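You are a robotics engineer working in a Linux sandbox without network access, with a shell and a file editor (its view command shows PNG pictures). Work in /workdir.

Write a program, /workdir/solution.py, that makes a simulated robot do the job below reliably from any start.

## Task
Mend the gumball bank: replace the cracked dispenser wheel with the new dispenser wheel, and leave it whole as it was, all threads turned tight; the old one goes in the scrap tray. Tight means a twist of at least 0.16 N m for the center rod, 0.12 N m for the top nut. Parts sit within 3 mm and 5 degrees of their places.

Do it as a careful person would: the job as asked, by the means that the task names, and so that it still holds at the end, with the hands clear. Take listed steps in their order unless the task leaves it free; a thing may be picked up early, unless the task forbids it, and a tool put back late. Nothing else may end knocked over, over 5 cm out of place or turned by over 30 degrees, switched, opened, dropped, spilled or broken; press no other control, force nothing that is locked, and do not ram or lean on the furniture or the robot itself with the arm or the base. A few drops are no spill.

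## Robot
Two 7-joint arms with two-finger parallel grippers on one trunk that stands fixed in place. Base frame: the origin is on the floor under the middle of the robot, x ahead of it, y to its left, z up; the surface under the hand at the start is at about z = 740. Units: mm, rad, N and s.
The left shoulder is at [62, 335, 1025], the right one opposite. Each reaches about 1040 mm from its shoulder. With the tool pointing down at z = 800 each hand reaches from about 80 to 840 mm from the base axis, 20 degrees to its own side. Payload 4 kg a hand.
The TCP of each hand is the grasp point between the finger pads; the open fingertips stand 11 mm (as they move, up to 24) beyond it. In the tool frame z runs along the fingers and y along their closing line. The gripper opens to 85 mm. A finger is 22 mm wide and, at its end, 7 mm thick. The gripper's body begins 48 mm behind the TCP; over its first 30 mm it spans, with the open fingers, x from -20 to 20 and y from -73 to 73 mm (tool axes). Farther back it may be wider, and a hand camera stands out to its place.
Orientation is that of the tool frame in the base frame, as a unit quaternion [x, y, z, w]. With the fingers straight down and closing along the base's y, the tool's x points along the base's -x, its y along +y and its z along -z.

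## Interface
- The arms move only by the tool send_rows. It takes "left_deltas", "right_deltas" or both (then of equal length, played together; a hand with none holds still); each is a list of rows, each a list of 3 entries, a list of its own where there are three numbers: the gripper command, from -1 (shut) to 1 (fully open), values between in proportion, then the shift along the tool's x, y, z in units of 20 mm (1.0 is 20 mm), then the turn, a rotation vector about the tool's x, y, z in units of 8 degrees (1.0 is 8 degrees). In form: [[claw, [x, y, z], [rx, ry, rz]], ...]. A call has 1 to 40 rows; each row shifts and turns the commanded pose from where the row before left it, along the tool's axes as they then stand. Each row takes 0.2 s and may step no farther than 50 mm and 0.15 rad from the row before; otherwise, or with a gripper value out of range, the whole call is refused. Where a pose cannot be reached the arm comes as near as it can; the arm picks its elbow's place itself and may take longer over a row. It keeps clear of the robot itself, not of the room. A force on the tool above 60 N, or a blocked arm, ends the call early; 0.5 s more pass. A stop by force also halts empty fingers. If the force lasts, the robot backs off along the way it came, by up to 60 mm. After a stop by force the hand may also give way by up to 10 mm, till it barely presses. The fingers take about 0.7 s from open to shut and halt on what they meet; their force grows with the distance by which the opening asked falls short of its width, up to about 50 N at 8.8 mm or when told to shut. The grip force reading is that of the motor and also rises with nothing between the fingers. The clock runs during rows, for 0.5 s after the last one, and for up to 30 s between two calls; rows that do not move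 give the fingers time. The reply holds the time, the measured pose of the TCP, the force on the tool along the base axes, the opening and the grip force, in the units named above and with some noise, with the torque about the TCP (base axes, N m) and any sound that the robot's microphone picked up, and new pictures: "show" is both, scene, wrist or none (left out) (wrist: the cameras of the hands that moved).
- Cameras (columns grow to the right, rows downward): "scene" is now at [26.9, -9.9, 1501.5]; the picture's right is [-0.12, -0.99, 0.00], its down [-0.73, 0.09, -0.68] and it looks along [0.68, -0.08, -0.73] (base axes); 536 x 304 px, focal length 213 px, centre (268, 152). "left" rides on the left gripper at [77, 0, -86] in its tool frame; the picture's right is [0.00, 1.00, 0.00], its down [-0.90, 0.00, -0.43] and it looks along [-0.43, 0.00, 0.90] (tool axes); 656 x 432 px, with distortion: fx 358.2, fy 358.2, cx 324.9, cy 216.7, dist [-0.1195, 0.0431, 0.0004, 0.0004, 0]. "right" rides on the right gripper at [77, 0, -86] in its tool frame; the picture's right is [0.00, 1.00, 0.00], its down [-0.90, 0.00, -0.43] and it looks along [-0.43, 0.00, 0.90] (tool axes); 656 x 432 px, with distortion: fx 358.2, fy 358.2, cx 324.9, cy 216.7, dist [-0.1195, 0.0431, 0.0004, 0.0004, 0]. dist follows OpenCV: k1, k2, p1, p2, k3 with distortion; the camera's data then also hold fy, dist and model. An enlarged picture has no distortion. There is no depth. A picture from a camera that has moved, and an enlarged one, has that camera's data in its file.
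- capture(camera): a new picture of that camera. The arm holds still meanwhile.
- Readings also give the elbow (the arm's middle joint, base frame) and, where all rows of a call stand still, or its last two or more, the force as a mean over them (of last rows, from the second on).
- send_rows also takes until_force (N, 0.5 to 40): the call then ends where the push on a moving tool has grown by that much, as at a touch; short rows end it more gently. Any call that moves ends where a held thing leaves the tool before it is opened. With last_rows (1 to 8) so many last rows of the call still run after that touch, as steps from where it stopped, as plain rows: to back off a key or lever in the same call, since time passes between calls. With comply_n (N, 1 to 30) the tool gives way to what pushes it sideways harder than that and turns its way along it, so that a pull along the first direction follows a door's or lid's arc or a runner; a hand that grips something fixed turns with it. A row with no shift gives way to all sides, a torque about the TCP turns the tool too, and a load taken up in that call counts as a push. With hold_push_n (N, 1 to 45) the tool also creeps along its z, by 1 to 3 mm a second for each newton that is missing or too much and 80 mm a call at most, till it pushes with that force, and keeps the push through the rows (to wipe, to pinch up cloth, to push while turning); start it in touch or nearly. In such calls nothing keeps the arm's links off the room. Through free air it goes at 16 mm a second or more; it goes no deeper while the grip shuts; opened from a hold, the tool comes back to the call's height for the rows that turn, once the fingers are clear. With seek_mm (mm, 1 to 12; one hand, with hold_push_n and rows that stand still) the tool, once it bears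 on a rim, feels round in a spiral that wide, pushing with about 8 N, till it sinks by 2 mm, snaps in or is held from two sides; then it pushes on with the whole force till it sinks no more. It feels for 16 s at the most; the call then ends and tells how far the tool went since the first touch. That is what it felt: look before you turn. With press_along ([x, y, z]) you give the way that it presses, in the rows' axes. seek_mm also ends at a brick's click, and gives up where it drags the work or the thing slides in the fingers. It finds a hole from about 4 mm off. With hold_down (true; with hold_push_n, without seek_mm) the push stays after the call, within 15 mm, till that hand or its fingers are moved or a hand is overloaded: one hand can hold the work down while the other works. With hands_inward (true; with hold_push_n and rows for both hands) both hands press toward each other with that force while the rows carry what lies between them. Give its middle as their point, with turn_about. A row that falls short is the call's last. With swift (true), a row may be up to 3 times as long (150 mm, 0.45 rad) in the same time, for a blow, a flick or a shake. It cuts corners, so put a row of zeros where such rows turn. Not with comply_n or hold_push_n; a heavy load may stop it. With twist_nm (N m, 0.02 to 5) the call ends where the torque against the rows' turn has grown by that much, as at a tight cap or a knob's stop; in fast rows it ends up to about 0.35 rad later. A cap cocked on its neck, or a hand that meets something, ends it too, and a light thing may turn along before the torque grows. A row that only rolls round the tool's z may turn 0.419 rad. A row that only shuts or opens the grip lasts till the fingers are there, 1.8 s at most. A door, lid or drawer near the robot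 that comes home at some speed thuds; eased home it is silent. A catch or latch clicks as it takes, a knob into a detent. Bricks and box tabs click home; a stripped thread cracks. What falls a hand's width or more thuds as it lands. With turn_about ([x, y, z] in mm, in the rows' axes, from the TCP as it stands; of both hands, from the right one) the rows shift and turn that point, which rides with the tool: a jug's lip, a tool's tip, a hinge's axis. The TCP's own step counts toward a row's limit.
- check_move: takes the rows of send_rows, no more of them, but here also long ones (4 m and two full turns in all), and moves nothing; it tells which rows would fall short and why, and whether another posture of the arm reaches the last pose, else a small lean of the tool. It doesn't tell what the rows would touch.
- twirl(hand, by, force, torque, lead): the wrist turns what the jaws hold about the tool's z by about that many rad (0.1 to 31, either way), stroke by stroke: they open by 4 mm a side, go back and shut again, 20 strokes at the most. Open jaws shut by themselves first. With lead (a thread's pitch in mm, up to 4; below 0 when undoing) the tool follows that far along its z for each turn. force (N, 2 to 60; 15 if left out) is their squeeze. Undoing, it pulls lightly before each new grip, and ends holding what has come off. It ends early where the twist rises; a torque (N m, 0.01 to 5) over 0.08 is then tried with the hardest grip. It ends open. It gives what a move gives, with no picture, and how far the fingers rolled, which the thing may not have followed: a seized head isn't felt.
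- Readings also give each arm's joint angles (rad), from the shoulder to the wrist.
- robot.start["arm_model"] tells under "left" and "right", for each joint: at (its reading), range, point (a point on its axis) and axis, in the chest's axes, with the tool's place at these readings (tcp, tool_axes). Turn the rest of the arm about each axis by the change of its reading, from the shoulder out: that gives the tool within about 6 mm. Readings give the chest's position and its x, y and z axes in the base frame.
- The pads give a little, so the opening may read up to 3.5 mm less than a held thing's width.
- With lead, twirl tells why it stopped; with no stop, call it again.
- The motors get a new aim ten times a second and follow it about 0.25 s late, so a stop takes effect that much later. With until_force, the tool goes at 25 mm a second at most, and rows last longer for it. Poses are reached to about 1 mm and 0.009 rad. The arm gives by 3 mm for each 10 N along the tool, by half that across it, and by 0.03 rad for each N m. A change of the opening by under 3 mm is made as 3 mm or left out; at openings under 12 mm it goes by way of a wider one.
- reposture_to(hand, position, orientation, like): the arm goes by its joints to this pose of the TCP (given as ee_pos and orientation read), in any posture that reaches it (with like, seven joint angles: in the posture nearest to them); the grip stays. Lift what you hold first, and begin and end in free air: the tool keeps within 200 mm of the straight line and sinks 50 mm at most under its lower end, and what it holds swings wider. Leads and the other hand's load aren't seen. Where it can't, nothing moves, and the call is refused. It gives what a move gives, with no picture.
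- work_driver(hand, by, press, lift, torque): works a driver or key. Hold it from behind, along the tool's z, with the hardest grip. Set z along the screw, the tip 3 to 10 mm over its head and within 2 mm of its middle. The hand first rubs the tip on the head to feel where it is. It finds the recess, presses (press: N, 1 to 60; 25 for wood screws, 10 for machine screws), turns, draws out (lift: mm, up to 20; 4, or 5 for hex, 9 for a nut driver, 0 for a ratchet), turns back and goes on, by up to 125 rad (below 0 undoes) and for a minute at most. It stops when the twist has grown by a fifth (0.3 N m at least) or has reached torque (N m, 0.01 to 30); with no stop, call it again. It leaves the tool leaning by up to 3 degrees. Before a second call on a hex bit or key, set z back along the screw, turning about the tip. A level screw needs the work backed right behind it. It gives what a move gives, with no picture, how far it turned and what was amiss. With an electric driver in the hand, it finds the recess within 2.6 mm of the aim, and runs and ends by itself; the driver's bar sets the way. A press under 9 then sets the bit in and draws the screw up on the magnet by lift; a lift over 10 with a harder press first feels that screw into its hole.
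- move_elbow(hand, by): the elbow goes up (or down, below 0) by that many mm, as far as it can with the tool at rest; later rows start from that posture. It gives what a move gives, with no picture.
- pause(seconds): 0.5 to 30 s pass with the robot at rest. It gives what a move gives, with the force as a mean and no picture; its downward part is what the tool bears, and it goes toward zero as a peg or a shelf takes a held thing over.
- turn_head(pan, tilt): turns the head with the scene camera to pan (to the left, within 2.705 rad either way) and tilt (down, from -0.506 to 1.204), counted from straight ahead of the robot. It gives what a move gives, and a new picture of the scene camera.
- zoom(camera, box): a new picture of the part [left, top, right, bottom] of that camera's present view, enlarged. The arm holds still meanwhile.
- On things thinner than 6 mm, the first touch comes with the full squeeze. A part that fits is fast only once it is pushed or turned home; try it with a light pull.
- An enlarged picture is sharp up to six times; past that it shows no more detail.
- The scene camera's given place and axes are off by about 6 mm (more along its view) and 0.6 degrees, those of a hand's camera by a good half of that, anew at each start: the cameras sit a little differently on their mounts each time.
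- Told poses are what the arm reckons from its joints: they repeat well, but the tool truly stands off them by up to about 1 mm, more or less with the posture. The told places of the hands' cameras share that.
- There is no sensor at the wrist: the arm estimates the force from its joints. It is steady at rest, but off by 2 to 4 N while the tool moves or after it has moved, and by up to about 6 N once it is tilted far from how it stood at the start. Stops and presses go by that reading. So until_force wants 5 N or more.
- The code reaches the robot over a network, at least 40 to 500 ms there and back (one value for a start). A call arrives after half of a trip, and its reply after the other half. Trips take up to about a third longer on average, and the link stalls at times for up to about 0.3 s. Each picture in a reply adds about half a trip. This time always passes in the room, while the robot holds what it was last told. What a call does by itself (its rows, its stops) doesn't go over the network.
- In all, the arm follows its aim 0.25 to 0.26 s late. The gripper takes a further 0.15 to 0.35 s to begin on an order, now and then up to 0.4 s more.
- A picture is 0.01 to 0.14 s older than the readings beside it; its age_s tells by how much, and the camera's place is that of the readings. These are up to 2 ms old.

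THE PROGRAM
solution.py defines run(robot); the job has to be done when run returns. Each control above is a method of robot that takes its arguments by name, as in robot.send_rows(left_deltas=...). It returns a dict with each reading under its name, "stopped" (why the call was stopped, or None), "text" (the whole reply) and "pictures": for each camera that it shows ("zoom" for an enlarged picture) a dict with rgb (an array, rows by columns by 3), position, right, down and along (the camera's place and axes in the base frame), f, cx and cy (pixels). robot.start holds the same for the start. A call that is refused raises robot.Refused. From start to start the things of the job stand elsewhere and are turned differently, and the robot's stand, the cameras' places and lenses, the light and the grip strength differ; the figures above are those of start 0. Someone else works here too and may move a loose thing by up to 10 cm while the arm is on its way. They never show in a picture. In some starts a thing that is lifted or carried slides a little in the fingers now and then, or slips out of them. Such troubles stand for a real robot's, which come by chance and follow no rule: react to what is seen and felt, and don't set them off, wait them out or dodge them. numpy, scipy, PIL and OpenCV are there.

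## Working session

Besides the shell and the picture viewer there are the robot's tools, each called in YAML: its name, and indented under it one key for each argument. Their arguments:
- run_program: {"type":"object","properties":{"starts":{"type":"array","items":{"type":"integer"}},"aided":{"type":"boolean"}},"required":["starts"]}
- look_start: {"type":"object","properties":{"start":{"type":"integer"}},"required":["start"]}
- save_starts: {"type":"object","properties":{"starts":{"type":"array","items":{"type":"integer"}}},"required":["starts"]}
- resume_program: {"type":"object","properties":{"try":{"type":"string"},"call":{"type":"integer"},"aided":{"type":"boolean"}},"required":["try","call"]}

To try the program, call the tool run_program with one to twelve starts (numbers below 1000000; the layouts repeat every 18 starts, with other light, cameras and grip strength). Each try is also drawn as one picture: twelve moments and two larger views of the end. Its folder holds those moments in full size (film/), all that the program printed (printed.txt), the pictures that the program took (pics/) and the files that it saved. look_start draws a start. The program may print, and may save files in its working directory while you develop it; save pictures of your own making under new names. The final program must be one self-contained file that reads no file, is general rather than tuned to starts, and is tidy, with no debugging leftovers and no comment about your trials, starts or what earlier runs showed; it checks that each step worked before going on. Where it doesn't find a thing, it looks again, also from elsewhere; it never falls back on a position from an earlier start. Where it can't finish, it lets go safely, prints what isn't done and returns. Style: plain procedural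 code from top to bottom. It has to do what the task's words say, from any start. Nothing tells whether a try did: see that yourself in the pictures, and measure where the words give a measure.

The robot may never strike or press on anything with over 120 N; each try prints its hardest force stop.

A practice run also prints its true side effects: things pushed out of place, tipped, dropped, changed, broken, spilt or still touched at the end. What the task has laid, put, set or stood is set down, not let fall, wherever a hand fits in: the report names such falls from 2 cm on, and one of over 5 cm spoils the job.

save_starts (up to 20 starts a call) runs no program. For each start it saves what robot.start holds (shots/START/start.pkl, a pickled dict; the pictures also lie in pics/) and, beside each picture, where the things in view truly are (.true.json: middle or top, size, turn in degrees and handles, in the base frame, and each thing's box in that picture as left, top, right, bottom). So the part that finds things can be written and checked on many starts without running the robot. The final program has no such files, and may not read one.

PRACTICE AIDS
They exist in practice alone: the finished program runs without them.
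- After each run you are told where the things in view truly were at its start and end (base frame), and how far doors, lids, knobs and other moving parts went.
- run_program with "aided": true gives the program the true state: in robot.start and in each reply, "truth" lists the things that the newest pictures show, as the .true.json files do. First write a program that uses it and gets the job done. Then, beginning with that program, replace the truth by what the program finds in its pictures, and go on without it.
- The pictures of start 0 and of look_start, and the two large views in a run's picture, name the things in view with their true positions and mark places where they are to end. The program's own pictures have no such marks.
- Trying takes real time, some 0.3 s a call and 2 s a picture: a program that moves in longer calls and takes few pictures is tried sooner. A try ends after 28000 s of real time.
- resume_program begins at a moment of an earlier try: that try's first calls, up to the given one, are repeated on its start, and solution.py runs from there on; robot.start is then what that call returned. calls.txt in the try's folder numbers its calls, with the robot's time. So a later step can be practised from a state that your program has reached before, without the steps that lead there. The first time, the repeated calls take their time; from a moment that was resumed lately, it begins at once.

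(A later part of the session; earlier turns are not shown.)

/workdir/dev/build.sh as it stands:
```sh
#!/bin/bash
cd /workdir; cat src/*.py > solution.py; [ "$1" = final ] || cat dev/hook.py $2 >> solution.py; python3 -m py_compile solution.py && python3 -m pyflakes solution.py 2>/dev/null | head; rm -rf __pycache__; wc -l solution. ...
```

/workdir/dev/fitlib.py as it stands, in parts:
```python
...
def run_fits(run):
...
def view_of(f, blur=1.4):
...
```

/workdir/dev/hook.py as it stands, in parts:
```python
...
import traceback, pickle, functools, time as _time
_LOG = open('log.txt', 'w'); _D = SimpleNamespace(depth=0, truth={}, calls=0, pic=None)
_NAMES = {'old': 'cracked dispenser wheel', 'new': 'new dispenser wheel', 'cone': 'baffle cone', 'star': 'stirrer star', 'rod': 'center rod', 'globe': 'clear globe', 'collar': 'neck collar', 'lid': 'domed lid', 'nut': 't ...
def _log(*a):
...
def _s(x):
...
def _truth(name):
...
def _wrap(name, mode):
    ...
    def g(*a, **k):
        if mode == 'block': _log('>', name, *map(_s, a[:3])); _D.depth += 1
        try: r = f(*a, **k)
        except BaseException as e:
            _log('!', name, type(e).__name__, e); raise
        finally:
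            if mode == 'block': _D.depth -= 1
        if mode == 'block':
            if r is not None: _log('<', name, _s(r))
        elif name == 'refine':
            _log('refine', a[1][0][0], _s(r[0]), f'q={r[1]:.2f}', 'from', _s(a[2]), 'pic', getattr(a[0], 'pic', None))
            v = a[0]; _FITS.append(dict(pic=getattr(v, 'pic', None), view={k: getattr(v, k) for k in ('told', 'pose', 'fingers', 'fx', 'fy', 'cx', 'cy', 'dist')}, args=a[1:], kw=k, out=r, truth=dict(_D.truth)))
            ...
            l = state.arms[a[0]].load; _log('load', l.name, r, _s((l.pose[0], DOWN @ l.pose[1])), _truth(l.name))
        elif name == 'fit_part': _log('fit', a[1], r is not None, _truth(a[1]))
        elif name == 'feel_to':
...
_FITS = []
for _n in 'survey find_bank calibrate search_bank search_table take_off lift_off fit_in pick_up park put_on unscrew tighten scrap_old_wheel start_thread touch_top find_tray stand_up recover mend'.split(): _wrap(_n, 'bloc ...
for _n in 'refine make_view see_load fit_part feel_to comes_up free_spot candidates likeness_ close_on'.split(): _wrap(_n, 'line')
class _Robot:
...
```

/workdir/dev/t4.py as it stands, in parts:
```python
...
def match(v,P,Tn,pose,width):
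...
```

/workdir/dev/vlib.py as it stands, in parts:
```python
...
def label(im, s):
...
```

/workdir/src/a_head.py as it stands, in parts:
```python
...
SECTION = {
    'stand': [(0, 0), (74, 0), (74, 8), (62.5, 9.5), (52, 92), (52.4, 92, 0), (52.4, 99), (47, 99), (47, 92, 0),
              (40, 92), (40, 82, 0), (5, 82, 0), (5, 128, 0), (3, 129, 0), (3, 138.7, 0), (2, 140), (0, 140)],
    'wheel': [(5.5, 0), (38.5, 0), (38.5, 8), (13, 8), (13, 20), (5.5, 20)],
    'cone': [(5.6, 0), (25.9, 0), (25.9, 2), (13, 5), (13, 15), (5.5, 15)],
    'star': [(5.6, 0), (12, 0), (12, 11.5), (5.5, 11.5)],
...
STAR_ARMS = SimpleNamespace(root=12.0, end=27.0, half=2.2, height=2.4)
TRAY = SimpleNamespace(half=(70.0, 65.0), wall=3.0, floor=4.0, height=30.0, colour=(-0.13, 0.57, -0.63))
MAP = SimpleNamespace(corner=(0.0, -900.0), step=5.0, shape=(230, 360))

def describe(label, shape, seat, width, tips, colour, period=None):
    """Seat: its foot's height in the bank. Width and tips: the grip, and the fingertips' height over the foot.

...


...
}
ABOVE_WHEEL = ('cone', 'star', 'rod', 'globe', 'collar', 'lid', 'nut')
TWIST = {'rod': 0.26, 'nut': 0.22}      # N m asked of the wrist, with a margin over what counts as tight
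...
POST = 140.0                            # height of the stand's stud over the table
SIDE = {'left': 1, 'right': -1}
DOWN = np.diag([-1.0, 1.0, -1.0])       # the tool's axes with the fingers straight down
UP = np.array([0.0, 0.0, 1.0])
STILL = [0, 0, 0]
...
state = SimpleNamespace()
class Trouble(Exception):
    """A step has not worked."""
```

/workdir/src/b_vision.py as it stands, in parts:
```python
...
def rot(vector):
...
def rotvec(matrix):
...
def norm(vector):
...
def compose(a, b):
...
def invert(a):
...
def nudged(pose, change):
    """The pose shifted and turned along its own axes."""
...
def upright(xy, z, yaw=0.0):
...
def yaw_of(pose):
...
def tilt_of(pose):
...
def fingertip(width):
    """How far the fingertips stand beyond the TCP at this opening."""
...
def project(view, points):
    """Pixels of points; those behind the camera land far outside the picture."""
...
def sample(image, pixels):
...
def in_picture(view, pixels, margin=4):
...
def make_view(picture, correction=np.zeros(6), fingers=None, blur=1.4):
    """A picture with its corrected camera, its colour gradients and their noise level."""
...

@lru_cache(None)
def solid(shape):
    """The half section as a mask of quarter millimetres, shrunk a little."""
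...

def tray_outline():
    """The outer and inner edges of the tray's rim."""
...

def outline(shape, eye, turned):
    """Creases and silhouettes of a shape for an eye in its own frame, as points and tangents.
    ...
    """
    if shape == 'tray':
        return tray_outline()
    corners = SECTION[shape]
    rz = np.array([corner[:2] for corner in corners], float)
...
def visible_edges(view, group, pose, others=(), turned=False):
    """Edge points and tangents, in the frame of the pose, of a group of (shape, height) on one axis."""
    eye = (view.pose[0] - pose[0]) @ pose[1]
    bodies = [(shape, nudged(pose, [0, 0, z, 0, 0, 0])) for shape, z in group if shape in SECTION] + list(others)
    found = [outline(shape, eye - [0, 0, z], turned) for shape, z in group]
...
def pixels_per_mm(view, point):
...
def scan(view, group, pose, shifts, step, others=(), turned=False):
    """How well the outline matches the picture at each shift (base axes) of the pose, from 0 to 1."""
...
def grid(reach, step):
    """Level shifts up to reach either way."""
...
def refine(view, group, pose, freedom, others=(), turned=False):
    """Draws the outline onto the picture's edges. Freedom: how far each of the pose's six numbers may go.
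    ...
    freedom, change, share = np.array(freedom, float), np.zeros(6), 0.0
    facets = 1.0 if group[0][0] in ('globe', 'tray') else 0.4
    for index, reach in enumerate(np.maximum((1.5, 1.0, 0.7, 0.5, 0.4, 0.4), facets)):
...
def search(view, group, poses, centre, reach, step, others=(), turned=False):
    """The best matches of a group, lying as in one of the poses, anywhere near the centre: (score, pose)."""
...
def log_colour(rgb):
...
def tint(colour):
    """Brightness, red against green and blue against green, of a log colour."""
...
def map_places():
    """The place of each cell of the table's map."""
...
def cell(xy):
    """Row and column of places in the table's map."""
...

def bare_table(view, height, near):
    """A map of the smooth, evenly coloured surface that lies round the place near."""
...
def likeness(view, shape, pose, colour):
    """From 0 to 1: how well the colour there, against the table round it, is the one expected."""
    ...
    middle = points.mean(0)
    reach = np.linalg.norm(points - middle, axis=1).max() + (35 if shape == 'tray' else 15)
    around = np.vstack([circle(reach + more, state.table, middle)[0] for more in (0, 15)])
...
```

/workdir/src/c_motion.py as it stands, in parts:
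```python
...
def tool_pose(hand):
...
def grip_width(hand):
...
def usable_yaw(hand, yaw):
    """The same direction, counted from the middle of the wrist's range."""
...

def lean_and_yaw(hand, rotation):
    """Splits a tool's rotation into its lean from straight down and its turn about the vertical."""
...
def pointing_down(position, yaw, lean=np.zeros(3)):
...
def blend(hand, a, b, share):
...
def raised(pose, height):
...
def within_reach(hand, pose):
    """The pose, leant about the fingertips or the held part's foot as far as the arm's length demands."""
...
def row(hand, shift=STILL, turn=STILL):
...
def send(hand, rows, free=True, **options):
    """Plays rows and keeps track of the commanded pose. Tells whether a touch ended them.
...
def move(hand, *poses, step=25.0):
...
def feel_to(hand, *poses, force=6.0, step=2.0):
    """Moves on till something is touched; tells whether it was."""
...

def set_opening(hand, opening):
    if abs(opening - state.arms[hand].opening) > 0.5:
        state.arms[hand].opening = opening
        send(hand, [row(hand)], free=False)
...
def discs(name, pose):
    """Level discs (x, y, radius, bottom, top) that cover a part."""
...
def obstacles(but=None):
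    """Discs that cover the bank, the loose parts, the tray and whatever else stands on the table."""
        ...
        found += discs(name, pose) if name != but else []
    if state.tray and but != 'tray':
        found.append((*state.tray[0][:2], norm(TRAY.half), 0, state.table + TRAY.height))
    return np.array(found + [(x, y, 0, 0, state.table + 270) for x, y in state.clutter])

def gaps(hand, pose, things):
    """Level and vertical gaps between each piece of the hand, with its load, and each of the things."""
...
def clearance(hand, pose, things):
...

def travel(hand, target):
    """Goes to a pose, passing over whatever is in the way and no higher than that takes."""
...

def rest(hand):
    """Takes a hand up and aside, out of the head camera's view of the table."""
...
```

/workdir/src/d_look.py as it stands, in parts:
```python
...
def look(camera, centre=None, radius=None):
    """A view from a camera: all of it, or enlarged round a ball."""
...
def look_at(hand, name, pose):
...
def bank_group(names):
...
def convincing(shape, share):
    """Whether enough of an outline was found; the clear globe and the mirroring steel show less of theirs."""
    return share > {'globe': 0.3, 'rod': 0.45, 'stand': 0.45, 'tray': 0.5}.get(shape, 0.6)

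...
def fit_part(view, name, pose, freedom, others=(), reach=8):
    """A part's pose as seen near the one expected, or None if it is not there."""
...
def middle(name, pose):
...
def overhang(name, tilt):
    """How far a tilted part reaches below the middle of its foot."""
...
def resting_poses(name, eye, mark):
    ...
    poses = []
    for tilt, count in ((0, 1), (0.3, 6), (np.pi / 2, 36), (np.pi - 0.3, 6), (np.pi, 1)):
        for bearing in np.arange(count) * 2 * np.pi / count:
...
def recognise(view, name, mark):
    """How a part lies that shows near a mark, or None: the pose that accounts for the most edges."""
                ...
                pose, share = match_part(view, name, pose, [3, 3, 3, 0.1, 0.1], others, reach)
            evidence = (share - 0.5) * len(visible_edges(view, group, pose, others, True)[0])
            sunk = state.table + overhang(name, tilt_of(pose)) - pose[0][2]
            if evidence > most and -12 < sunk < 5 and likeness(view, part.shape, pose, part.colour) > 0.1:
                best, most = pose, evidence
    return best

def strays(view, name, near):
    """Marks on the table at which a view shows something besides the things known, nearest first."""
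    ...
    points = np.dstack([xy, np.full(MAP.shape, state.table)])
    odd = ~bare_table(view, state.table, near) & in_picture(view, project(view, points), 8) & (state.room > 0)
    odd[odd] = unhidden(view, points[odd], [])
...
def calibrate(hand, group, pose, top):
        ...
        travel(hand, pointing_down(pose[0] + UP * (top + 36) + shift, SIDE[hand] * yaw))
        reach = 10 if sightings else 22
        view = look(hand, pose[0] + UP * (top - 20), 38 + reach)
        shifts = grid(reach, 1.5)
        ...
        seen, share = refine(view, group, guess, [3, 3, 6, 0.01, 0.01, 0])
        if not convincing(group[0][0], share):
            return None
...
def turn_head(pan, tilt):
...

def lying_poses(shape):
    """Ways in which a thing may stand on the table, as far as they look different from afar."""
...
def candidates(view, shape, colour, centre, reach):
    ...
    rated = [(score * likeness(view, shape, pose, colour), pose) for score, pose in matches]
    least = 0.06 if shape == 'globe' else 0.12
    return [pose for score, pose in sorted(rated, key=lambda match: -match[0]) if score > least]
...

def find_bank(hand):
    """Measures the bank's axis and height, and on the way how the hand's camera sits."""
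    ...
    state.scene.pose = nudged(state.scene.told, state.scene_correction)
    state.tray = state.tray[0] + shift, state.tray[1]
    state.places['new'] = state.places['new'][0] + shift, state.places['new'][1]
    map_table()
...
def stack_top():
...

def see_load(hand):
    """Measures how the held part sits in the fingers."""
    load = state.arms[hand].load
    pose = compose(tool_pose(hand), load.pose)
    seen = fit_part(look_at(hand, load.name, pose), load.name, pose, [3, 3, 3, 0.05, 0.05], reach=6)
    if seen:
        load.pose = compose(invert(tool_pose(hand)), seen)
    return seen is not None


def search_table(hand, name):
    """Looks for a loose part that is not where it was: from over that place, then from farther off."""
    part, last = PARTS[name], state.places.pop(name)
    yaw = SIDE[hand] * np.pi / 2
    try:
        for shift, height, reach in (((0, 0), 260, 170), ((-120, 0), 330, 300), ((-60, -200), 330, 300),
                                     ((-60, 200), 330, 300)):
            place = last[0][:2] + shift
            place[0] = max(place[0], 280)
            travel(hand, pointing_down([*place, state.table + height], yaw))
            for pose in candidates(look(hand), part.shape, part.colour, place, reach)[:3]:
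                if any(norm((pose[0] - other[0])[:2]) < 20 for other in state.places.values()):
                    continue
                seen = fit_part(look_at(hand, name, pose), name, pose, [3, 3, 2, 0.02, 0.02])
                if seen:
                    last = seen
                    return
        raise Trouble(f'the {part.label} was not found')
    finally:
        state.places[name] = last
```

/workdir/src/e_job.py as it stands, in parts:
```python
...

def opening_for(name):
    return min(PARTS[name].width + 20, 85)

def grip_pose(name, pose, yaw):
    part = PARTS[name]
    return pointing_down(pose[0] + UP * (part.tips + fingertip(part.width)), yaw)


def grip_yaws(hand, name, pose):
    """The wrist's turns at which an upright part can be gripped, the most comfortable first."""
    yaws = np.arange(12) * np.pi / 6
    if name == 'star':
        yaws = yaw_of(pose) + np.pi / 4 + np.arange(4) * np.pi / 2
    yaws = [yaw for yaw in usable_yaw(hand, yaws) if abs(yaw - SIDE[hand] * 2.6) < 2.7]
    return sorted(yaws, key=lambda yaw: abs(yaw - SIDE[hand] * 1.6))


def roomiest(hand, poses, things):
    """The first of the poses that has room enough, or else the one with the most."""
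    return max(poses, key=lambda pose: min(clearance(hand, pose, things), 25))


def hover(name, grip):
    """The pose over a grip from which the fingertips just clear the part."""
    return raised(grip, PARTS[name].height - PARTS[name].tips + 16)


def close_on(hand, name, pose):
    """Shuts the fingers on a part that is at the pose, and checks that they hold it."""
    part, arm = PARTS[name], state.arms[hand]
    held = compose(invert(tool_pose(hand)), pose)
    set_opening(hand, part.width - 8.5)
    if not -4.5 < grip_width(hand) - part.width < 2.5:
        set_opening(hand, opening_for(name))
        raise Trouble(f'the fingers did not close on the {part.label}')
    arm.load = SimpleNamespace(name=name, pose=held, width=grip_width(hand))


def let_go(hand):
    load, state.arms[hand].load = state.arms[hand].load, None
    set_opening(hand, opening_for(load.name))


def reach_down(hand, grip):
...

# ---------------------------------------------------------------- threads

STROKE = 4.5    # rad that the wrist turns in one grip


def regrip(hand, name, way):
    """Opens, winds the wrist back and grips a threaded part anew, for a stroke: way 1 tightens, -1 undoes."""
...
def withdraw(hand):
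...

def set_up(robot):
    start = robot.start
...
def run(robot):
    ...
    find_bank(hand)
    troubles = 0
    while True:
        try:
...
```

View /workdir/pics/m.png

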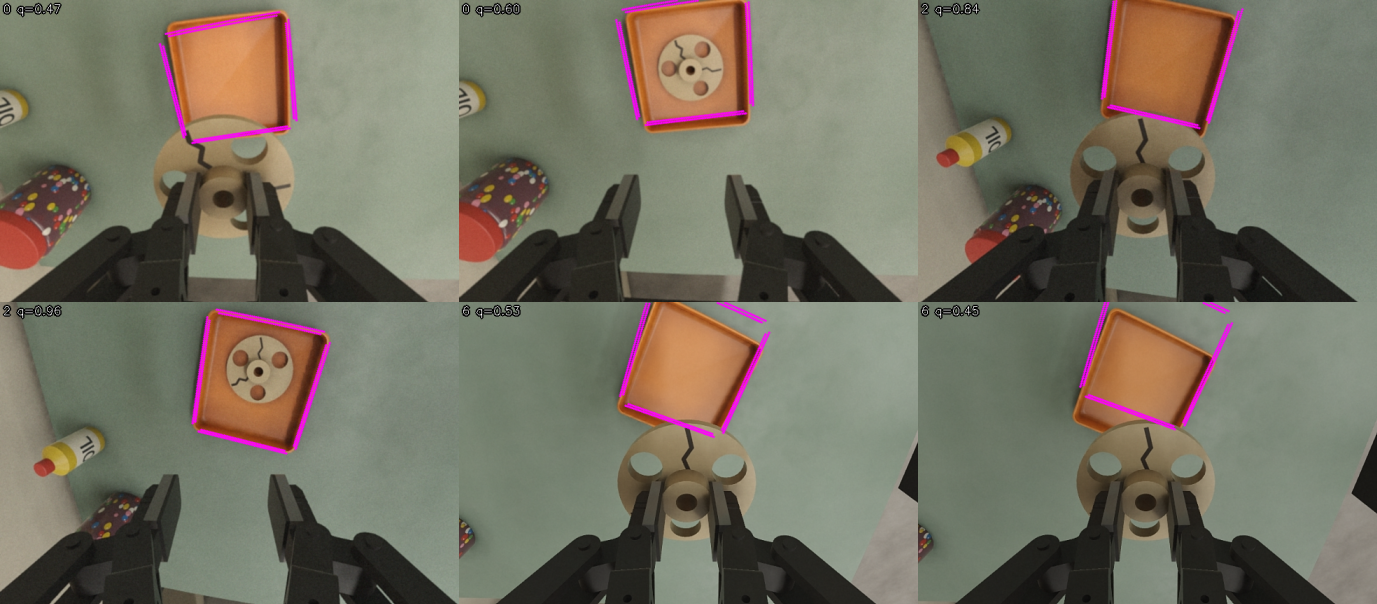

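```bash
cd /workdir && python3 - <<'EOF'
def sub(path, old, new):
    s = open(path).read()
    assert s.count(old) == 1, (path, old[:60], s.count(old))
    open(path, 'w').write(s.replace(old, new))
def cut(path, a, b, new=''):
    s = open(path).read(); i = s.index(a); j = s.index(b, i) if b else len(s)
    open(path, 'w').write(s[:i] + new + s[j:])
A, B, C, D, E = ['src/' + f for f in ('a_head.py', 'b_vision.py', 'c_motion.py', 'd_look.py', 'e_job.py')]

# ---- head
cut(A, 'TRAY = ', 'MAP = ', "TRAY = SimpleNamespace(size=135.0, radius=96.0, floor=4.0, height=30.0)\n")
cut(A, 'def describe(', 'ABOVE_WHEEL', '''def describe(label, shape, seat, grip, side_grip, colour, period=None):
    """Seat: its foot's height in the bank. Colour: its tint against the table's.

    Grip: the width and the fingertips' height over the foot when it stands upright.
    Side grip: the width and the height along its axis at which it is taken when it lies tipped.
    Period: the turn after which it looks the same, if it is not round.
    """
    return SimpleNamespace(label=label, shape=shape, seat=seat, colour=colour, period=period,
                           width=grip[0], tips=grip[1], girth=side_grip[0], waist=side_grip[1],
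                           radius=STAR_ARMS.end if shape == 'star' else max(c[0] for c in SECTION[shape]),
                           height=max(c[1] for c in SECTION[shape]))


PARTS = {
    'old': describe('cracked wheel', 'wheel', 82, (26, 9.5), (77, 4), (0.17, 0.17, -0.09), 2 * np.pi / 3),
    'new': describe('new wheel', 'wheel', 82, (26, 9.5), (77, 4), (0.45, 0.13, 0.08), 2 * np.pi / 3),
    'cone': describe('baffle cone', 'cone', 102, (26, 6.3), (52, 1), (-0.22, 0.75, 0.0)),
    'star': describe('stirrer star', 'star', 117, (24, 5.2), (54, 1.2), (0.08, 0.21, -0.65), np.pi / 2),
    'rod': describe('center rod', 'rod', 129.5, (26, 38), (26, 47), (0.05, 0.12, 0.03)),
    'globe': describe('clear globe', 'globe', 93, (49.5, 90.5), (49.5, 100), (0.0, 0.03, 0.03)),
    'collar': describe('neck collar', 'collar', 189, (55, 6), (55, 8), (-0.58, 0.13, 0.07)),
    'lid': describe('domed lid', 'lid', 199, (53, 7.5), (53, 8.5), (-0.17, -0.47, 0.32)),
    'nut': describe('top nut', 'nut', 219, (26, 2.8), (26, 7.5), (-0.35, 0.31, -0.65)),
}
''')

# ---- vision
cut(B, 'def tray_outline(', 'def outline(')
sub(B, "    if shape == 'tray':\n        return tray_outline()\n", '')
sub(B, "for shape, z in group if shape in SECTION] + list(others)", "for shape, z in group] + list(others)")
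sub(B, "in ('globe', 'tray') else", "== 'globe' else")
sub(B, "    if shape == 'tray':\n        return grid(45, 15) + UP * TRAY.floor\n", '')
sub(B, "(35 if shape == 'tray' else 15)", "15")
cut(B, 'def bare_table(', '@lru_cache(None)\ndef body_points', '''def table_tints(view, height, near):
    """For each cell of the map at this height: its pixel, and its tint against the table's round the place near."""
    xy = map_places()
    pixels = project(view, np.dstack([xy, np.full(MAP.shape, height)]))
    tints = sample(tint(log_colour(cv2.GaussianBlur(view.rgb, (0, 0), 1.2))), pixels)
    around = (abs(np.linalg.norm(xy - near, axis=2) - 190) < 80) & in_picture(view, pixels)
    return pixels, tints - (np.median(tints[around], 0) if around.any() else 0)


def plain_cells(view, near):
    """A map of the cells in which a view shows smooth, evenly coloured table."""
    pixels, tints = table_tints(view, state.table, near)
    rough = sample(np.sqrt((view.gx ** 2 + view.gy ** 2).sum(2)), pixels) > max(6 * view.noise, 1.5)
    unlike = np.linalg.norm(tints / [0.7, 0.11, 0.11], axis=2) > 1
    return ndimage.binary_opening(~(rough | unlike) & in_picture(view, pixels), iterations=2)


def tray_in(view, near):
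    """The middle of the orange patch that is nearest to the tray in size, and how far off that size it is."""
    pixels, tints = table_tints(view, state.table + 0.75 * TRAY.height, near)
    orange = (tints[..., 1] > 0.3) & (tints[..., 2] < -0.2) & in_picture(view, pixels)
    labels, count = ndimage.label(ndimage.binary_closing(orange, iterations=2))
    found = [(None, np.inf)]
    for index in range(1, count + 1):
        cells = map_places()[labels == index].astype(np.float32)
        centre, size, _ = cv2.minAreaRect(cells)
        if len(cells) * MAP.step ** 2 > 0.3 * TRAY.size ** 2:
            found.append((np.array(centre), np.abs(np.add(size, MAP.step) - TRAY.size).max()))
    return min(found, key=lambda patch: patch[1])


''')

# ---- motion
sub(C, '''    if state.tray and but != 'tray':
        found.append((*state.tray[0][:2], norm(TRAY.half), 0, state.table + TRAY.height))
''', '''    found.append((*state.tray, TRAY.radius, 0, state.table + TRAY.height))
''')
cut(C, 'def travel(', 'def rest(', '''def route(hand, target):
    """Poses that lead to a target, passing over whatever is in the way and no higher than that takes."""
    start, things = state.arms[hand].aim, np.vstack([obstacles(), (0, 0, 9999, 0, state.table)])
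    distance = norm((target[0] - start[0])[:2])
    (lean_a, yaw_a), (lean_b, yaw_b) = lean_and_yaw(hand, start[1]), lean_and_yaw(hand, target[1])
    turn = abs(yaw_b - yaw_a) + norm(lean_b - lean_a)
    shares = np.linspace(0, 1, 2 + int(max(distance / 20, turn / 0.14)))
    poses = [blend(hand, start, target, share) for share in shares]
    heights = np.full(len(poses), min(start[0][2], target[0][2]))
    heights[[0, -1]] = start[0][2], target[0][2]
    if distance > 12 or turn > 0.15:
        for index, pose in enumerate(poses):
            level, vertical = gaps(hand, pose, things)
            heights[index] = max(heights[index], pose[0][2] + 12 - vertical[level < 25].min())
    fall = np.abs(np.subtract.outer(shares, shares)) * max(distance, 60 * turn)
    heights = (heights - 1.2 * fall).max(1)
    poses = [raised(pose, height - pose[0][2]) for pose, height in zip(poses, heights)] + [target]
    poses = [within_reach(hand, pose) for pose in poses]
    return [pose for pose, before in zip(poses[:-1], [start] + poses)
            if norm(pose[0] - before[0]) + 100 * norm(rotvec(before[1].T @ pose[1])) > 2] + poses[-1:]


def reachable(hand, target):
    """Asks the robot whether the arm can follow the route to a target."""
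    poses = route(hand, target)
    poses = [state.arms[hand].aim] + poses[:-1:1 + len(poses) // 30] + poses[-1:]
    steps = [compose(invert(a), b) for a, b in zip(poses, poses[1:])]
    reply = state.robot.check_move(**{hand + '_deltas': [row(hand, shift, rotvec(turn)) for shift, turn in steps]})
    return 'short' not in reply['text'] and norm(poses[-1][0] - target[0]) < 1


def travel(hand, target):
    """Goes to a pose; feels its way down into it where there is little room."""
    poses = route(hand, target)
    cramped = len(poses) > 1 and clearance(hand, poses[-1], obstacles()) < 0
    move(hand, *poses[:len(poses) - cramped], step=36 if state.arms[hand].load else 48)
    if cramped and feel_to(hand, poses[-1], force=10, step=5):
        move(hand, poses[-2])
        raise Trouble(f'the {hand} hand met something on its way down')
    error = compose(invert(poses[-1]), tool_pose(hand))
    if norm(error[0]) > 8 or norm(rotvec(error[1])) > 0.08:
        raise Trouble(f'the {hand} arm cannot reach {np.round(target[0])}')


''')

# ---- looking
sub(D, "'stand': 0.45, 'tray': 0.5}", "'stand': 0.45}")
sub(D, "(np.pi / 2, 36)", "(np.pi / 2, 72)")
sub(D, '''            evidence = (share - 0.5) * len(visible_edges(view, group, pose, others, True)[0])
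            sunk = state.table + overhang(name, tilt_of(pose)) - pose[0][2]
            if evidence > most and -12 < sunk < 5 and likeness(view, part.shape, pose, part.colour) > 0.1:
                best, most = pose, evidence
''', '''            afloat = pose[0][2] - overhang(name, tilt_of(pose)) - state.table
            evidence = (share - 0.5) * len(visible_edges(view, group, pose, others, True)[0]) / np.hypot(afloat, 4)
            if evidence > most and -8 < afloat < 12 and likeness(view, part.shape, pose, part.colour) > 0.1:
                best, most = pose, evidence
''')
sub(D, "~bare_table(view, state.table, near)", "~plain_cells(view, near)")
cut(D, "        reach = 10 if sightings else 22\n", "        if not convincing(group[0][0], share):", '''        reach = 12 if sightings else 24
        view = look(hand, pose[0] + UP * (top - 20), 36 + reach)
        shifts = np.vstack([grid(reach, 1.5) + UP * z for z in (-6, 0, 6)])
        seen = pose[0] + shifts[scan(view, group, pose, shifts, 1.5).argmax()], pose[1]
        for _ in range(2):
            seen, share = refine(view, group, (seen[0], pose[1]), [3, 3, 6, 0.01, 0.01, 0])
''')
cut(D, 'def lying_poses(', 'def find_bank(', '''def candidates(view, name, centre, reach):
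    """Where in a view a part may be standing upright, best first."""
    part = PARTS[name]
    step = float(np.clip(2.5 / pixels_per_mm(view, np.r_[centre[:2], state.table]), 2.5, 5))
    poses = [upright((0, 0), state.table, yaw) for yaw in np.arange(0, part.period or 0.1, np.pi / 8)]
    matches = search(view, [(part.shape, 0)], poses, centre, reach, step, turned=True)
    rated = [(score * likeness(view, part.shape, pose, part.colour), pose) for score, pose in matches]
    least = 0.06 if name == 'globe' else 0.12
    return [pose for score, pose in sorted(rated, key=lambda match: -match[0]) if score > least]


def survey():
    """Finds the bank, the new wheel and the tray with the head camera, and maps the table."""
    for hand in SIDE:
        rest(hand)
    ahead = np.array([620.0, 0.0, state.table])
    group = bank_group(['globe', 'collar', 'lid', 'nut'])
    for pan, tilt in ((0, 0.95), (0.3, 0.9), (-0.3, 0.9), (0, 0.75)):
        turn_head(pan, tilt)
        view = look('scene', ahead + [0, 500 * pan, 0], 420)
        banks = search(view, group, [upright(ahead, state.table)], ahead, 560, 5.0)
        wheels = candidates(view, 'new', ahead, 660)
        tray, misfit = tray_in(view, ahead[:2])
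        if banks and banks[0][0] > 0.32 and wheels and misfit < 50:
            break
    else:
        raise Trouble('the bank, the new wheel and the tray were not all found')
    state.bank, state.tray, state.places['new'] = banks[0][1][0][:2], tray, wheels[0]
    map_table()


def map_table():
    """Maps the room on the table, and the rims of whatever stands there besides the job's things."""
    xy, eye = map_places(), state.scene.pose[0]
    labels = ndimage.label(plain_cells(state.scene, state.bank))[0]
    around = (np.linalg.norm(xy - state.bank, axis=2) < 270) & (labels > 0)
    bare = ndimage.binary_closing(labels == np.bincount(labels[around], minlength=1).argmax())
    known = [(state.bank, height, 115) for height in range(0, 241, 20)]
    known += [(state.tray, 15, 140), (state.places['new'][0][:2], 10, 60)]
    hull = cv2.convexHull(np.argwhere(bare)[:, ::-1].astype(np.int32))
    top = cv2.fillConvexPoly(np.zeros(MAP.shape, np.uint8), hull, 1) > 0
    for place, height, radius in known:
        shadow = eye[:2] + (place - eye[:2]) * (eye[2] - state.table) / (eye[2] - state.table - height)
        bare |= top & (np.linalg.norm(xy - shadow, axis=2) < radius)
    clutter = ndimage.binary_opening(ndimage.binary_erosion(top, iterations=5) & ~bare, iterations=3)
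    state.clutter = xy[clutter & ~ndimage.binary_erosion(clutter)][::3]
    state.room = ndimage.distance_transform_edt(top & ~clutter) * MAP.step


''')
sub(D, "    state.tray = state.tray[0] + shift, state.tray[1]\n", "    state.tray = state.tray + shift[:2]\n")
cut(D, 'def search_table(', None, '''def look_down_on(hand, name, pose):
    """Takes the open hand just over a loose part, on a side where there is room, and makes out how it lies."""
    centre = middle(name, pose)
    top = max(z for *_, z in discs(name, pose))
    poses = [pointing_down([*centre[:2], top + 50], yaw) for yaw in by_comfort(hand, np.arange(12) * np.pi / 6)]
    travel(hand, roomiest(hand, poses, obstacles(name)))
    return recognise(look(hand, centre, PARTS[name].size + 15), name, centre)


def search_table(hand, name):
    """Finds a loose part that is not where it was: looks from over that place, then from round about."""
    part, last = PARTS[name], state.places[name][0][:2]
    for shift in ((0, -30), (-40, -230), (-40, 170), (-180, -30), (130, -30), (-100, -400), (-100, 340)):
        place = last + np.multiply(shift, [1, SIDE[hand]])
        place[0] = max(place[0], 290)
        target = pointing_down([*place, state.table + 300], SIDE[hand] * np.pi / 2)
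        if norm(place - state.arms[hand].shoulder[:2]) > 800:
            continue
        travel(hand, target)
        view = look(hand)
        marks = strays(view, name, last)[:4] + [middle(name, pose) for pose in candidates(view, name, last, 250)[:2]]
        for mark in marks:
            seen = recognise(look(hand, mark, part.size + 25), name, mark)
            if seen and all(norm(middle(name, seen) - middle(other, pose)) > 12
                            for other, pose in state.places.items() if other != name):
                state.places[name] = seen
                seen = look_down_on(hand, name, seen)
                if seen:
                    state.places[name] = settled(seen)
                    return
                travel(hand, target)
    raise Trouble(f'the {part.label} was not found')


def settled(pose):
    """A measured pose, made exactly upright and level with the table if it is nearly so."""
    if tilt_of(pose) > FLAT:
        return pose
    return upright(pose[0], state.table if abs(pose[0][2] - state.table) < 3 else pose[0][2], yaw_of(pose))


def see_loose(hand, name):
    """Measures a loose part from where the hand is. Tells how far it lies from its known place."""
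    pose = state.places[name]
    freedom = [3, 3, 0.3, 0.003, 0.003] if tilt_of(pose) < FLAT else [3, 3, 3, 0.05, 0.05]
    seen = fit_part(look_at(hand, name, pose), name, pose, freedom)
    if not seen:
        search_table(hand, name)
        return np.inf
    state.places[name] = settled(seen)
    return norm(seen[0] - pose[0])


def find_tray(hand):
    """Measures the tray with a hand's camera, from high enough to see past what the hand holds."""
    for height, shift in ((240, (0, 0)), (330, (0, 0)), (330, (0, 0)), (330, (0, -130)), (330, (-100, 100))):
        travel(hand, pointing_down([*state.tray + shift, state.table + height], SIDE[hand] * np.pi / 2))
        place, misfit = tray_in(look(hand), state.tray)
        if place is not None:
            state.tray = place
        if misfit < 20:
            return
    raise Trouble('the scrap tray was not found')
''')
sub(A, '''    return SimpleNamespace(label=label, shape=shape, seat=seat, colour=colour, period=period,
                           width=grip[0], tips=grip[1], girth=side_grip[0], waist=side_grip[1],
                           radius=STAR_ARMS.end if shape == 'star' else max(c[0] for c in SECTION[shape]),
                           height=max(c[1] for c in SECTION[shape]))
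''', '''    radius = STAR_ARMS.end if shape == 'star' else max(corner[0] for corner in SECTION[shape])
    height = max(corner[1] for corner in SECTION[shape])
    return SimpleNamespace(label=label, shape=shape, seat=seat, colour=colour, period=period,
                           width=grip[0], tips=grip[1], girth=side_grip[0], waist=side_grip[1],
                           radius=radius, height=height, size=np.hypot(radius, height / 2))
''')
sub(A, "SIDE = {", '''STROKE = 4.5                            # the wrist turns a threaded part this far in one grip
FLAT = 0.09                             # a part tilted by less than this stands upright
LEAN_BACK, LEAN_OVER = -0.7, 1.22       # how far the fingers may lean at the table: camera below, camera above
SIDE = {''')
sub(C, '''def lean_and_yaw(''', '''def by_comfort(hand, yaws):
    """Those of the turns about the vertical that the wrist can take, the most comfortable first."""
    return sorted(usable_yaw(hand, np.array(yaws)), key=lambda yaw: abs(yaw - SIDE[hand] * 1.6))


def lean_and_yaw(''')
sub(C, '''def route(''', '''def roomiest(hand, poses, things):
    """The first of the poses that has room enough, or else the one with the most."""
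    return max(poses, key=lambda pose: min(clearance(hand, pose, things), 25))


def route(''')

# ---- handling
cut(E, 'def opening_for(', '# ---------------------------------------------------------------- threads', '''def grip_pose(name, pose, yaw):
    """The grip on an upright part."""
    part = PARTS[name]
    return pointing_down(pose[0] + UP * (part.tips + fingertip(part.width)), yaw)


def side_grip(name, pose, yaw, lean):
    """A grip across the widest place of a tipped part, as deep as the table lets the leaning fingertips go."""
    part = PARTS[name]
    rotation = pointing_down(STILL, yaw)[1] @ rot([0, lean, 0])
    waist = pose[0] + pose[1][:, 2] * part.waist
    aside = 5 * pose[1][2, 2] if lean else 0
    depth = min(5, (waist[2] - state.table - 2 + (11 + aside) * np.sin(lean)) / np.cos(lean))
    return waist + rotation @ [aside, 0, depth - fingertip(part.girth)], rotation


def grip_size(name, pose):
    return PARTS[name].width if tilt_of(pose) < FLAT else PARTS[name].girth


def choose_grip(hand, name, pose, yaw=None):
    """How to take a loose part, with the wrist turned by about yaw if that is given.

    A tipped part is taken with the fingers leaning back if there is room, so that they can then turn it up.
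    """
    things, tilt = obstacles(name), tilt_of(pose)
    if name == 'star':
        arms = np.arctan2(pose[1][1, 0], pose[1][0, 0]) + np.arange(4) * np.pi / 2
        yaws = by_comfort(hand, arms + np.pi / 4 * (tilt < FLAT))
    elif FLAT < tilt < np.pi - FLAT:
        yaws = np.arctan2(pose[1][1, 2], pose[1][0, 2]) + np.array([np.pi, 0])
    else:
        yaws = by_comfort(hand, np.arange(12) * np.pi / 6)
    if tilt < FLAT:
        return roomiest(hand, [within_reach(hand, grip_pose(name, pose, yaw)) for yaw in yaws], things)
    for yaw in yaws if tilt > np.pi - FLAT else yaws[:1] if abs(tilt - np.pi / 2) < 0.3 else ():
        grip = side_grip(name, pose, yaw, LEAN_BACK)
        if clearance(hand, grip, things) > 12 and reachable(hand, hover(name, pose, grip)):
            return grip
    return roomiest(hand, [within_reach(hand, side_grip(name, pose, yaw, 0)) for yaw in yaws], things)


def hover(name, pose, grip):
    """The pose over a grip from which the fingertips just clear the part."""
    top = max(z for *_, z in discs(name, pose))
    return raised(grip, top + 16 - (grip[0] + grip[1][:, 2] * fingertip(grip_size(name, pose)))[2])


def close_on(hand, name, pose):
    """Shuts the fingers on a part that is at the pose, and checks that they hold it."""
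    width, held = grip_size(name, pose), compose(invert(tool_pose(hand)), pose)
    set_opening(hand, width - 8.5)
    if not -4.5 < grip_width(hand) - width < 2.5:
        set_opening(hand, width + 14)
        raise Trouble(f'the fingers did not close on the {PARTS[name].label}')
    state.arms[hand].load = SimpleNamespace(name=name, pose=held, width=grip_width(hand))


def let_go(hand):
    load, state.arms[hand].load = state.arms[hand].load, None
    set_opening(hand, load.width + 20)


def reach_down(hand, grip):
    """Lowers the open fingers round a part, and backs off if they meet anything."""
    move(hand, raised(grip, state.arms[hand].aim[0][2] - grip[0][2]))
    start = state.arms[hand].aim
    if feel_to(hand, grip, force=12, step=5):
        move(hand, start)
        raise Trouble('the fingers met something on their way down')


def load_pose(hand):
    return compose(tool_pose(hand), state.arms[hand].load.pose)


def carrying(hand, pose):
    """The tool's pose that puts the held part at a pose."""
    return compose(pose, invert(state.arms[hand].load.pose))


def carrying_upright(hand, xy, z, yaw):
    """The tool's pose that has the held part upright with its foot there, the wrist turned by about yaw."""
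    held = state.arms[hand].load.pose
    return carrying(hand, upright(xy, z, yaw_of(compose(pointing_down(STILL, yaw), held))))


def foot_height(hand):
    return load_pose(hand)[0][2]


def pick_up(hand, name):
    """Takes a loose part from the table, wherever it is now; turns it upright first if it lies tipped."""
    for _ in range(12):
        pose = state.places[name]
        set_opening(hand, grip_size(name, pose) + 20)
        grip = choose_grip(hand, name, pose)
        travel(hand, hover(name, pose, grip))
        if see_loose(hand, name) > 5:
            continue
        seen = state.places[name]
        if tilt_of(seen) < FLAT:
            grip = compose(seen, compose(invert(pose), grip))
        else:
            grip = grip[0] + middle(name, seen) - middle(name, pose), grip[1]
        reach_down(hand, grip)
        close_on(hand, name, seen)
        del state.places[name]
        move(hand, raised(state.arms[hand].aim, 14), step=8)
        if tilt_of(seen) < FLAT:
            return
        turn_up(hand)
    raise Trouble(f'the {PARTS[name].label} could not be picked up')


def free_spots(hand, name, both_hands=False, avoid=()):
    """Places for a part on the table, best first: near the bank, in easy reach, with room for the hand all round."""
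    xy = map_places()[::2, ::2].reshape(-1, 2)
    room = [state.room[cell(xy)] - 115, np.linalg.norm(xy - state.bank, axis=1) - 195,
            np.linalg.norm(xy - state.tray, axis=1) - 175, state.bank[0] - 60 - xy[:, 0], xy[:, 0] - 290]
    for other in SIDE if both_hands else [hand]:
        room.append(640 - np.linalg.norm(xy - state.arms[other].shoulder[:2], axis=1))
    for other, pose in state.places.items():
        apart = 160 if 'globe' in (name, other) else 135 if 'rod' in (name, other) else 95
        room.append(np.linalg.norm(xy - pose[0][:2], axis=1) - apart)
    room += [np.linalg.norm(xy - place, axis=1) - 95 for place in avoid]
    wish = state.bank + [-60, SIDE[hand] * (-80 if both_hands else 90)]
    return xy[np.argsort(np.linalg.norm(xy - wish, axis=1) - 20 * np.minimum(np.min(room, 0), 0))]


def lower_onto(hand, xy, z, yaw):
    """Lowers the held part upright until it bears; tells whether that was at the height z."""
    see_load(hand)
    move(hand, within_reach(hand, carrying_upright(hand, xy, max(z + 8, foot_height(hand) - 4), yaw)), step=8)
    for force in (6, 9):
        touched = feel_to(hand, within_reach(hand, carrying_upright(hand, xy, z - 10, yaw)), force=force, step=3)
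        if foot_height(hand) < z + 3:
            return touched
    return False


def leave(hand):
    """Lets go of the upright part that has been set down, and sees that it stands there."""
    name, pose = state.arms[hand].load.name, load_pose(hand)
    state.places[name] = pose = settled(upright(pose[0], pose[0][2], yaw_of(pose)))
    let_go(hand)
    move(hand, hover(name, pose, state.arms[hand].aim))
    see_loose(hand, name)


def park(hand):
    """Sets the held part down on a free place of the table."""
    name, tried = state.arms[hand].load.name, []
    for _ in range(3):
        spot = free_spots(hand, name, name == 'old', tried)[0]
        yaws = by_comfort(hand, SIDE[hand] * np.arange(1, 10) * np.pi / 6)
        target = roomiest(hand, [carrying_upright(hand, spot, state.table, yaw) for yaw in yaws], obstacles())
        travel(hand, raised(target, 16))
        if lower_onto(hand, spot, state.table, lean_and_yaw(hand, target[1])[1]):
            leave(hand)
            return
        tried.append(spot)
        move(hand, raised(state.arms[hand].aim, 25))
    raise Trouble(f'no free place was found for the {PARTS[name].label}')


def laying_pose(hand, lean):
    """The tool's pose, with this lean, that lays the held, tipped part on the table where it can be taken again."""
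    load, things = state.arms[hand].load, obstacles()
    behind = np.pi * (load.pose[1][0, 2] < -0.5)
    for spot in free_spots(hand, load.name)[:2000:5]:
        for yaw in SIDE[hand] * np.radians([90, 120, 60, 150]):
            rotation = pointing_down(STILL, yaw + behind)[1] @ rot([0, lean, 0])
            pose = compose((np.zeros(3), rotation), load.pose)
            height = state.table + overhang(load.name, tilt_of(pose)) - pose[0][2]
            target = np.r_[spot - middle(load.name, pose)[:2], height], rotation
            again = side_grip(load.name, (pose[0] + target[0], pose[1]), yaw, LEAN_BACK)
            if (min(clearance(hand, target, things), clearance(hand, again, things)) > 25
                    and state.room[cell(target[0] - 300 * rotation[:, 2])] > 0 and reachable(hand, raised(target, 25))):
                return target
    raise Trouble(f'there is no room to turn the {PARTS[load.name].label} upright')


def turn_up(hand):
    """Lays the held, tipped part down again: as near to upright as leaning fingers can turn it, else as it lay."""
    arm = state.arms[hand]
    name, lean = arm.load.name, np.arcsin(arm.aim[1][2, 0])
    see_load(hand)
    target = laying_pose(hand, min(lean + tilt_of(load_pose(hand)), LEAN_OVER) if lean < LEAN_BACK + 0.05 else 0)
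    travel(hand, raised(target, 25))
    if not feel_to(hand, raised(target, -10), step=3):
        raise Trouble(f'the {PARTS[name].label} did not come to bear on the table')
    state.places[name] = load_pose(hand)
    let_go(hand)
    back = nudged(arm.aim, [0, 0, -45 - PARTS[name].radius, 0, 0, 0])
    move(hand, back, raised(back, 40), step=12)
    seen = look_down_on(hand, name, state.places[name])
    if seen:
        state.places[name] = settled(seen)
    else:
        search_table(hand, name)


''')
sub(E, "STROKE = 4.5    # rad that the wrist turns in one grip\n\n\n", '')
sub(E, "def choose_grip(hand, name, pose, yaw=None):\n    \"\"\"How to take a loose part, with the wrist turned by about yaw if that is given.", "def choose_grip(hand, name, pose):\n    \"\"\"How to take a loose part.")
sub(E, "    set_opening(hand, opening_for(name))\n    withdraw(hand)\n    if 'twist'", "    set_opening(hand, part.width + 20)\n    withdraw(hand)\n    if 'twist'")
sub(C, '''def set_opening(hand, opening):
    if abs(''', '''def set_opening(hand, opening):
    opening = min(opening, 85)
    if abs(''')
cut(E, "    see_load(hand)\n    travel(hand, over_axis(stack_top() + 14))\n    for _ in range(2):", "def set_up(", '''    see_load(hand)
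    for _ in range(2):
        travel(hand, over_axis(stack_top() + 14))
        see_load(hand)
        move(hand, over_axis(stack_top() + 4), step=8)
        feel_to(hand, *[over_axis(z) for z in np.linspace(stack_top() + 4, seat - 8, 8)[1:]], step=4)
        if foot_height(hand) > seat + (1.0 if name == 'nut' else 2.5):
            send(hand, [row(hand)] * 3, free=False, hold_push_n=8, seek_mm=4)
        if abs(foot_height(hand) - seat) < 2.5 and (name not in TWIST or start_thread(hand)):
            state.stack.append(name)
            return
        withdraw(hand)
    raise Trouble(f'the {part.label} does not go onto its seat')


def take_off(hand, name):
    lift_off(hand, name)
    park(hand)


def fit_in(hand, name):
    pick_up(hand, name)
    put_on(hand)
    if name not in TWIST:
        let_go(hand)
        withdraw(hand)
        check_seated(hand, name)


def check_seated(hand, name):
    if not see_on_bank(hand, name):
        raise Trouble(f'the {PARTS[name].label} was not seen on its seat')
    measure_axis(hand)


def scrap_old_wheel(worker):
    """Lays the cracked wheel in the tray, with whichever hand is nearer to the tray."""
    hand = min(SIDE, key=lambda side: norm(state.arms[side].shoulder[:2] - state.tray))
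    if hand != worker:
        if tilt_of(state.places['old']) > FLAT:
            pick_up(worker, 'old')
            park(worker)
        rest(worker)
    for _ in range(3):
        if state.arms[hand].correction.any() or calibrate(hand, [('wheel', 0)], state.places['old'], 30) is not None:
            break
        search_table(hand, 'old')
    else:
        raise Trouble(f'the {hand} camera could not be checked against the cracked wheel')
    pick_up(hand, 'old')
    yaw = SIDE[hand] * np.pi / 2
    for _ in range(3):
        find_tray(hand)
        travel(hand, carrying_upright(hand, state.tray, state.table + TRAY.height + 14, yaw))
        if lower_onto(hand, state.tray, state.table + TRAY.floor, yaw):
            break
    else:
        raise Trouble('the cracked wheel could not be set down in the tray')
    leave(hand)
    find_tray(hand)
    see_loose(hand, 'old')
    if norm(state.places['old'][0][:2] - state.tray) > 40:
        raise Trouble('the cracked wheel was not seen in the tray')
    state.scrapped = True
    if hand != worker:
        rest(hand)


def next_step(hand):
    """Does the next thing that is to be done; tells whether there was any."""
    order = ('new', *ABOVE_WHEEL)
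    if 'old' in state.stack:
        take_off(hand, state.stack[-1])
    elif not state.scrapped:
        scrap_old_wheel(hand)
    elif state.stack and state.stack[-1] in state.undone:
        tighten(hand, state.stack[-1])
        check_seated(hand, state.stack[-1])
    elif len(state.stack) < len(order):
        fit_in(hand, order[len(state.stack)])
    else:
        return False
    return True


def recover(hand):
    """Frees a hand after a step has failed, and finds what it has dropped."""
    arm = state.arms[hand]
    at_bank = norm(tool_pose(hand)[0][:2] - state.bank) < 60
    if arm.load and arm.load.name in state.stack:
        let_go(hand)
    if state.dropped:
        set_opening(hand, PARTS[state.dropped].width + 20)
    if at_bank:
        withdraw(hand)
    if arm.load and tilt_of(load_pose(hand)) > 0.5:
        turn_up(hand)
    elif arm.load:
        park(hand)
    if at_bank:
        hover_over_bank(hand, SIDE[hand] * np.pi / 2)
    if state.dropped and at_bank and see_on_bank(hand, state.dropped):
        del state.places[state.dropped]
        state.stack.append(state.dropped)
    elif state.dropped:
        search_table(hand, state.dropped)
    state.dropped = None


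''')
cut(E, "    troubles = 0\n", None, '''    failed = False
    for _ in range(12):
        try:
            if failed:
                recover(state.busy)
            while next_step(hand):
                pass
            rest(hand)
            print('Done.')
            return
        except Trouble as trouble:
            print(f'Trouble: {trouble}.')
            failed = True
''')
sub('dev/hook.py', "find_tray stand_up recover mend", "find_tray turn_up recover look_down_on")
sub('dev/hook.py', "free_spot candidates likeness_ close_on", "laying_pose choose_grip recognise strays tray_in close_on")
sub('dev/hook.py', "        elif name == 'fit_part':", "        elif name == 'recognise': _log('recognise', a[1], _s(a[2]), '->', _s(r), 'tilt %.0f' % np.degrees(tilt_of(r)) if r else '', _truth(a[1]), 'pic', a[0].pic)\n        elif name == 'fit_part':")
sub('dev/hook.py', "        try: r = f(*a, **k)\n", "        if name == 'recognise': _D.quiet = True\n        try: r = f(*a, **k)\n")
sub('dev/hook.py', "            if mode == 'block': _D.depth -= 1\n", "            if mode == 'block': _D.depth -= 1\n            if name == 'recognise': _D.quiet = False\n")
sub('dev/hook.py', "        elif name == 'refine':\n", "        elif name == 'refine' and _D.quiet: pass\n        elif name == 'refine':\n")
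sub('dev/hook.py', "calls=0, pic=None", "calls=0, pic=None, quiet=False")
EOF
dev/build.sh; cat > dev/t12.py <<'EOF'
exec(open('/workdir/dev/fitlib.py').read())
state.table = 740
for s in range(12):
    seen = set(); out = []
    for f in run_fits(f'014_start{s}'):
        if f['args'][0][0][0] == 'tray' and f['pic'] not in seen:
            seen.add(f['pic']); c = np.array(f['truth']['scrap']['centre'][:2]); p, m = tray_in(view_of(f, 1.0), c + 10)
            out.append(f'{np.round(p - c)} {m:.0f}' if p is not None else 'None')
    import json
    j = json.load(open(glob.glob(f'/workdir/runs/014_start{s}/pics/005_zoom.json')[0])); j['rgb'] = np.array(Image.open(f'/workdir/runs/014_start{s}/pics/005_zoom.png').convert('RGB'))
    if s == 0: print([k for k in j])
    j.setdefault('position', j.get('pos')); p, m = tray_in(make_view(j), np.array([620, 0]))
    print(s, 'scene', np.round(p - c), round(m), '| hand', out)
EOF
python3 dev/t12.py
```

```text
1600 solution.pyTraceback (most recent call last):
  File "/workdir/dev/t12.py", line 7, in <module>
    seen.add(f['pic']); c = np.array(f['truth']['scrap']['centre'][:2]); p, m = tray_in(view_of(f, 1.0), c + 10)
                                     ~~~~~~~~~~~~~~~~~~~^^^^^^^^^^
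KeyError: 'centre'
```

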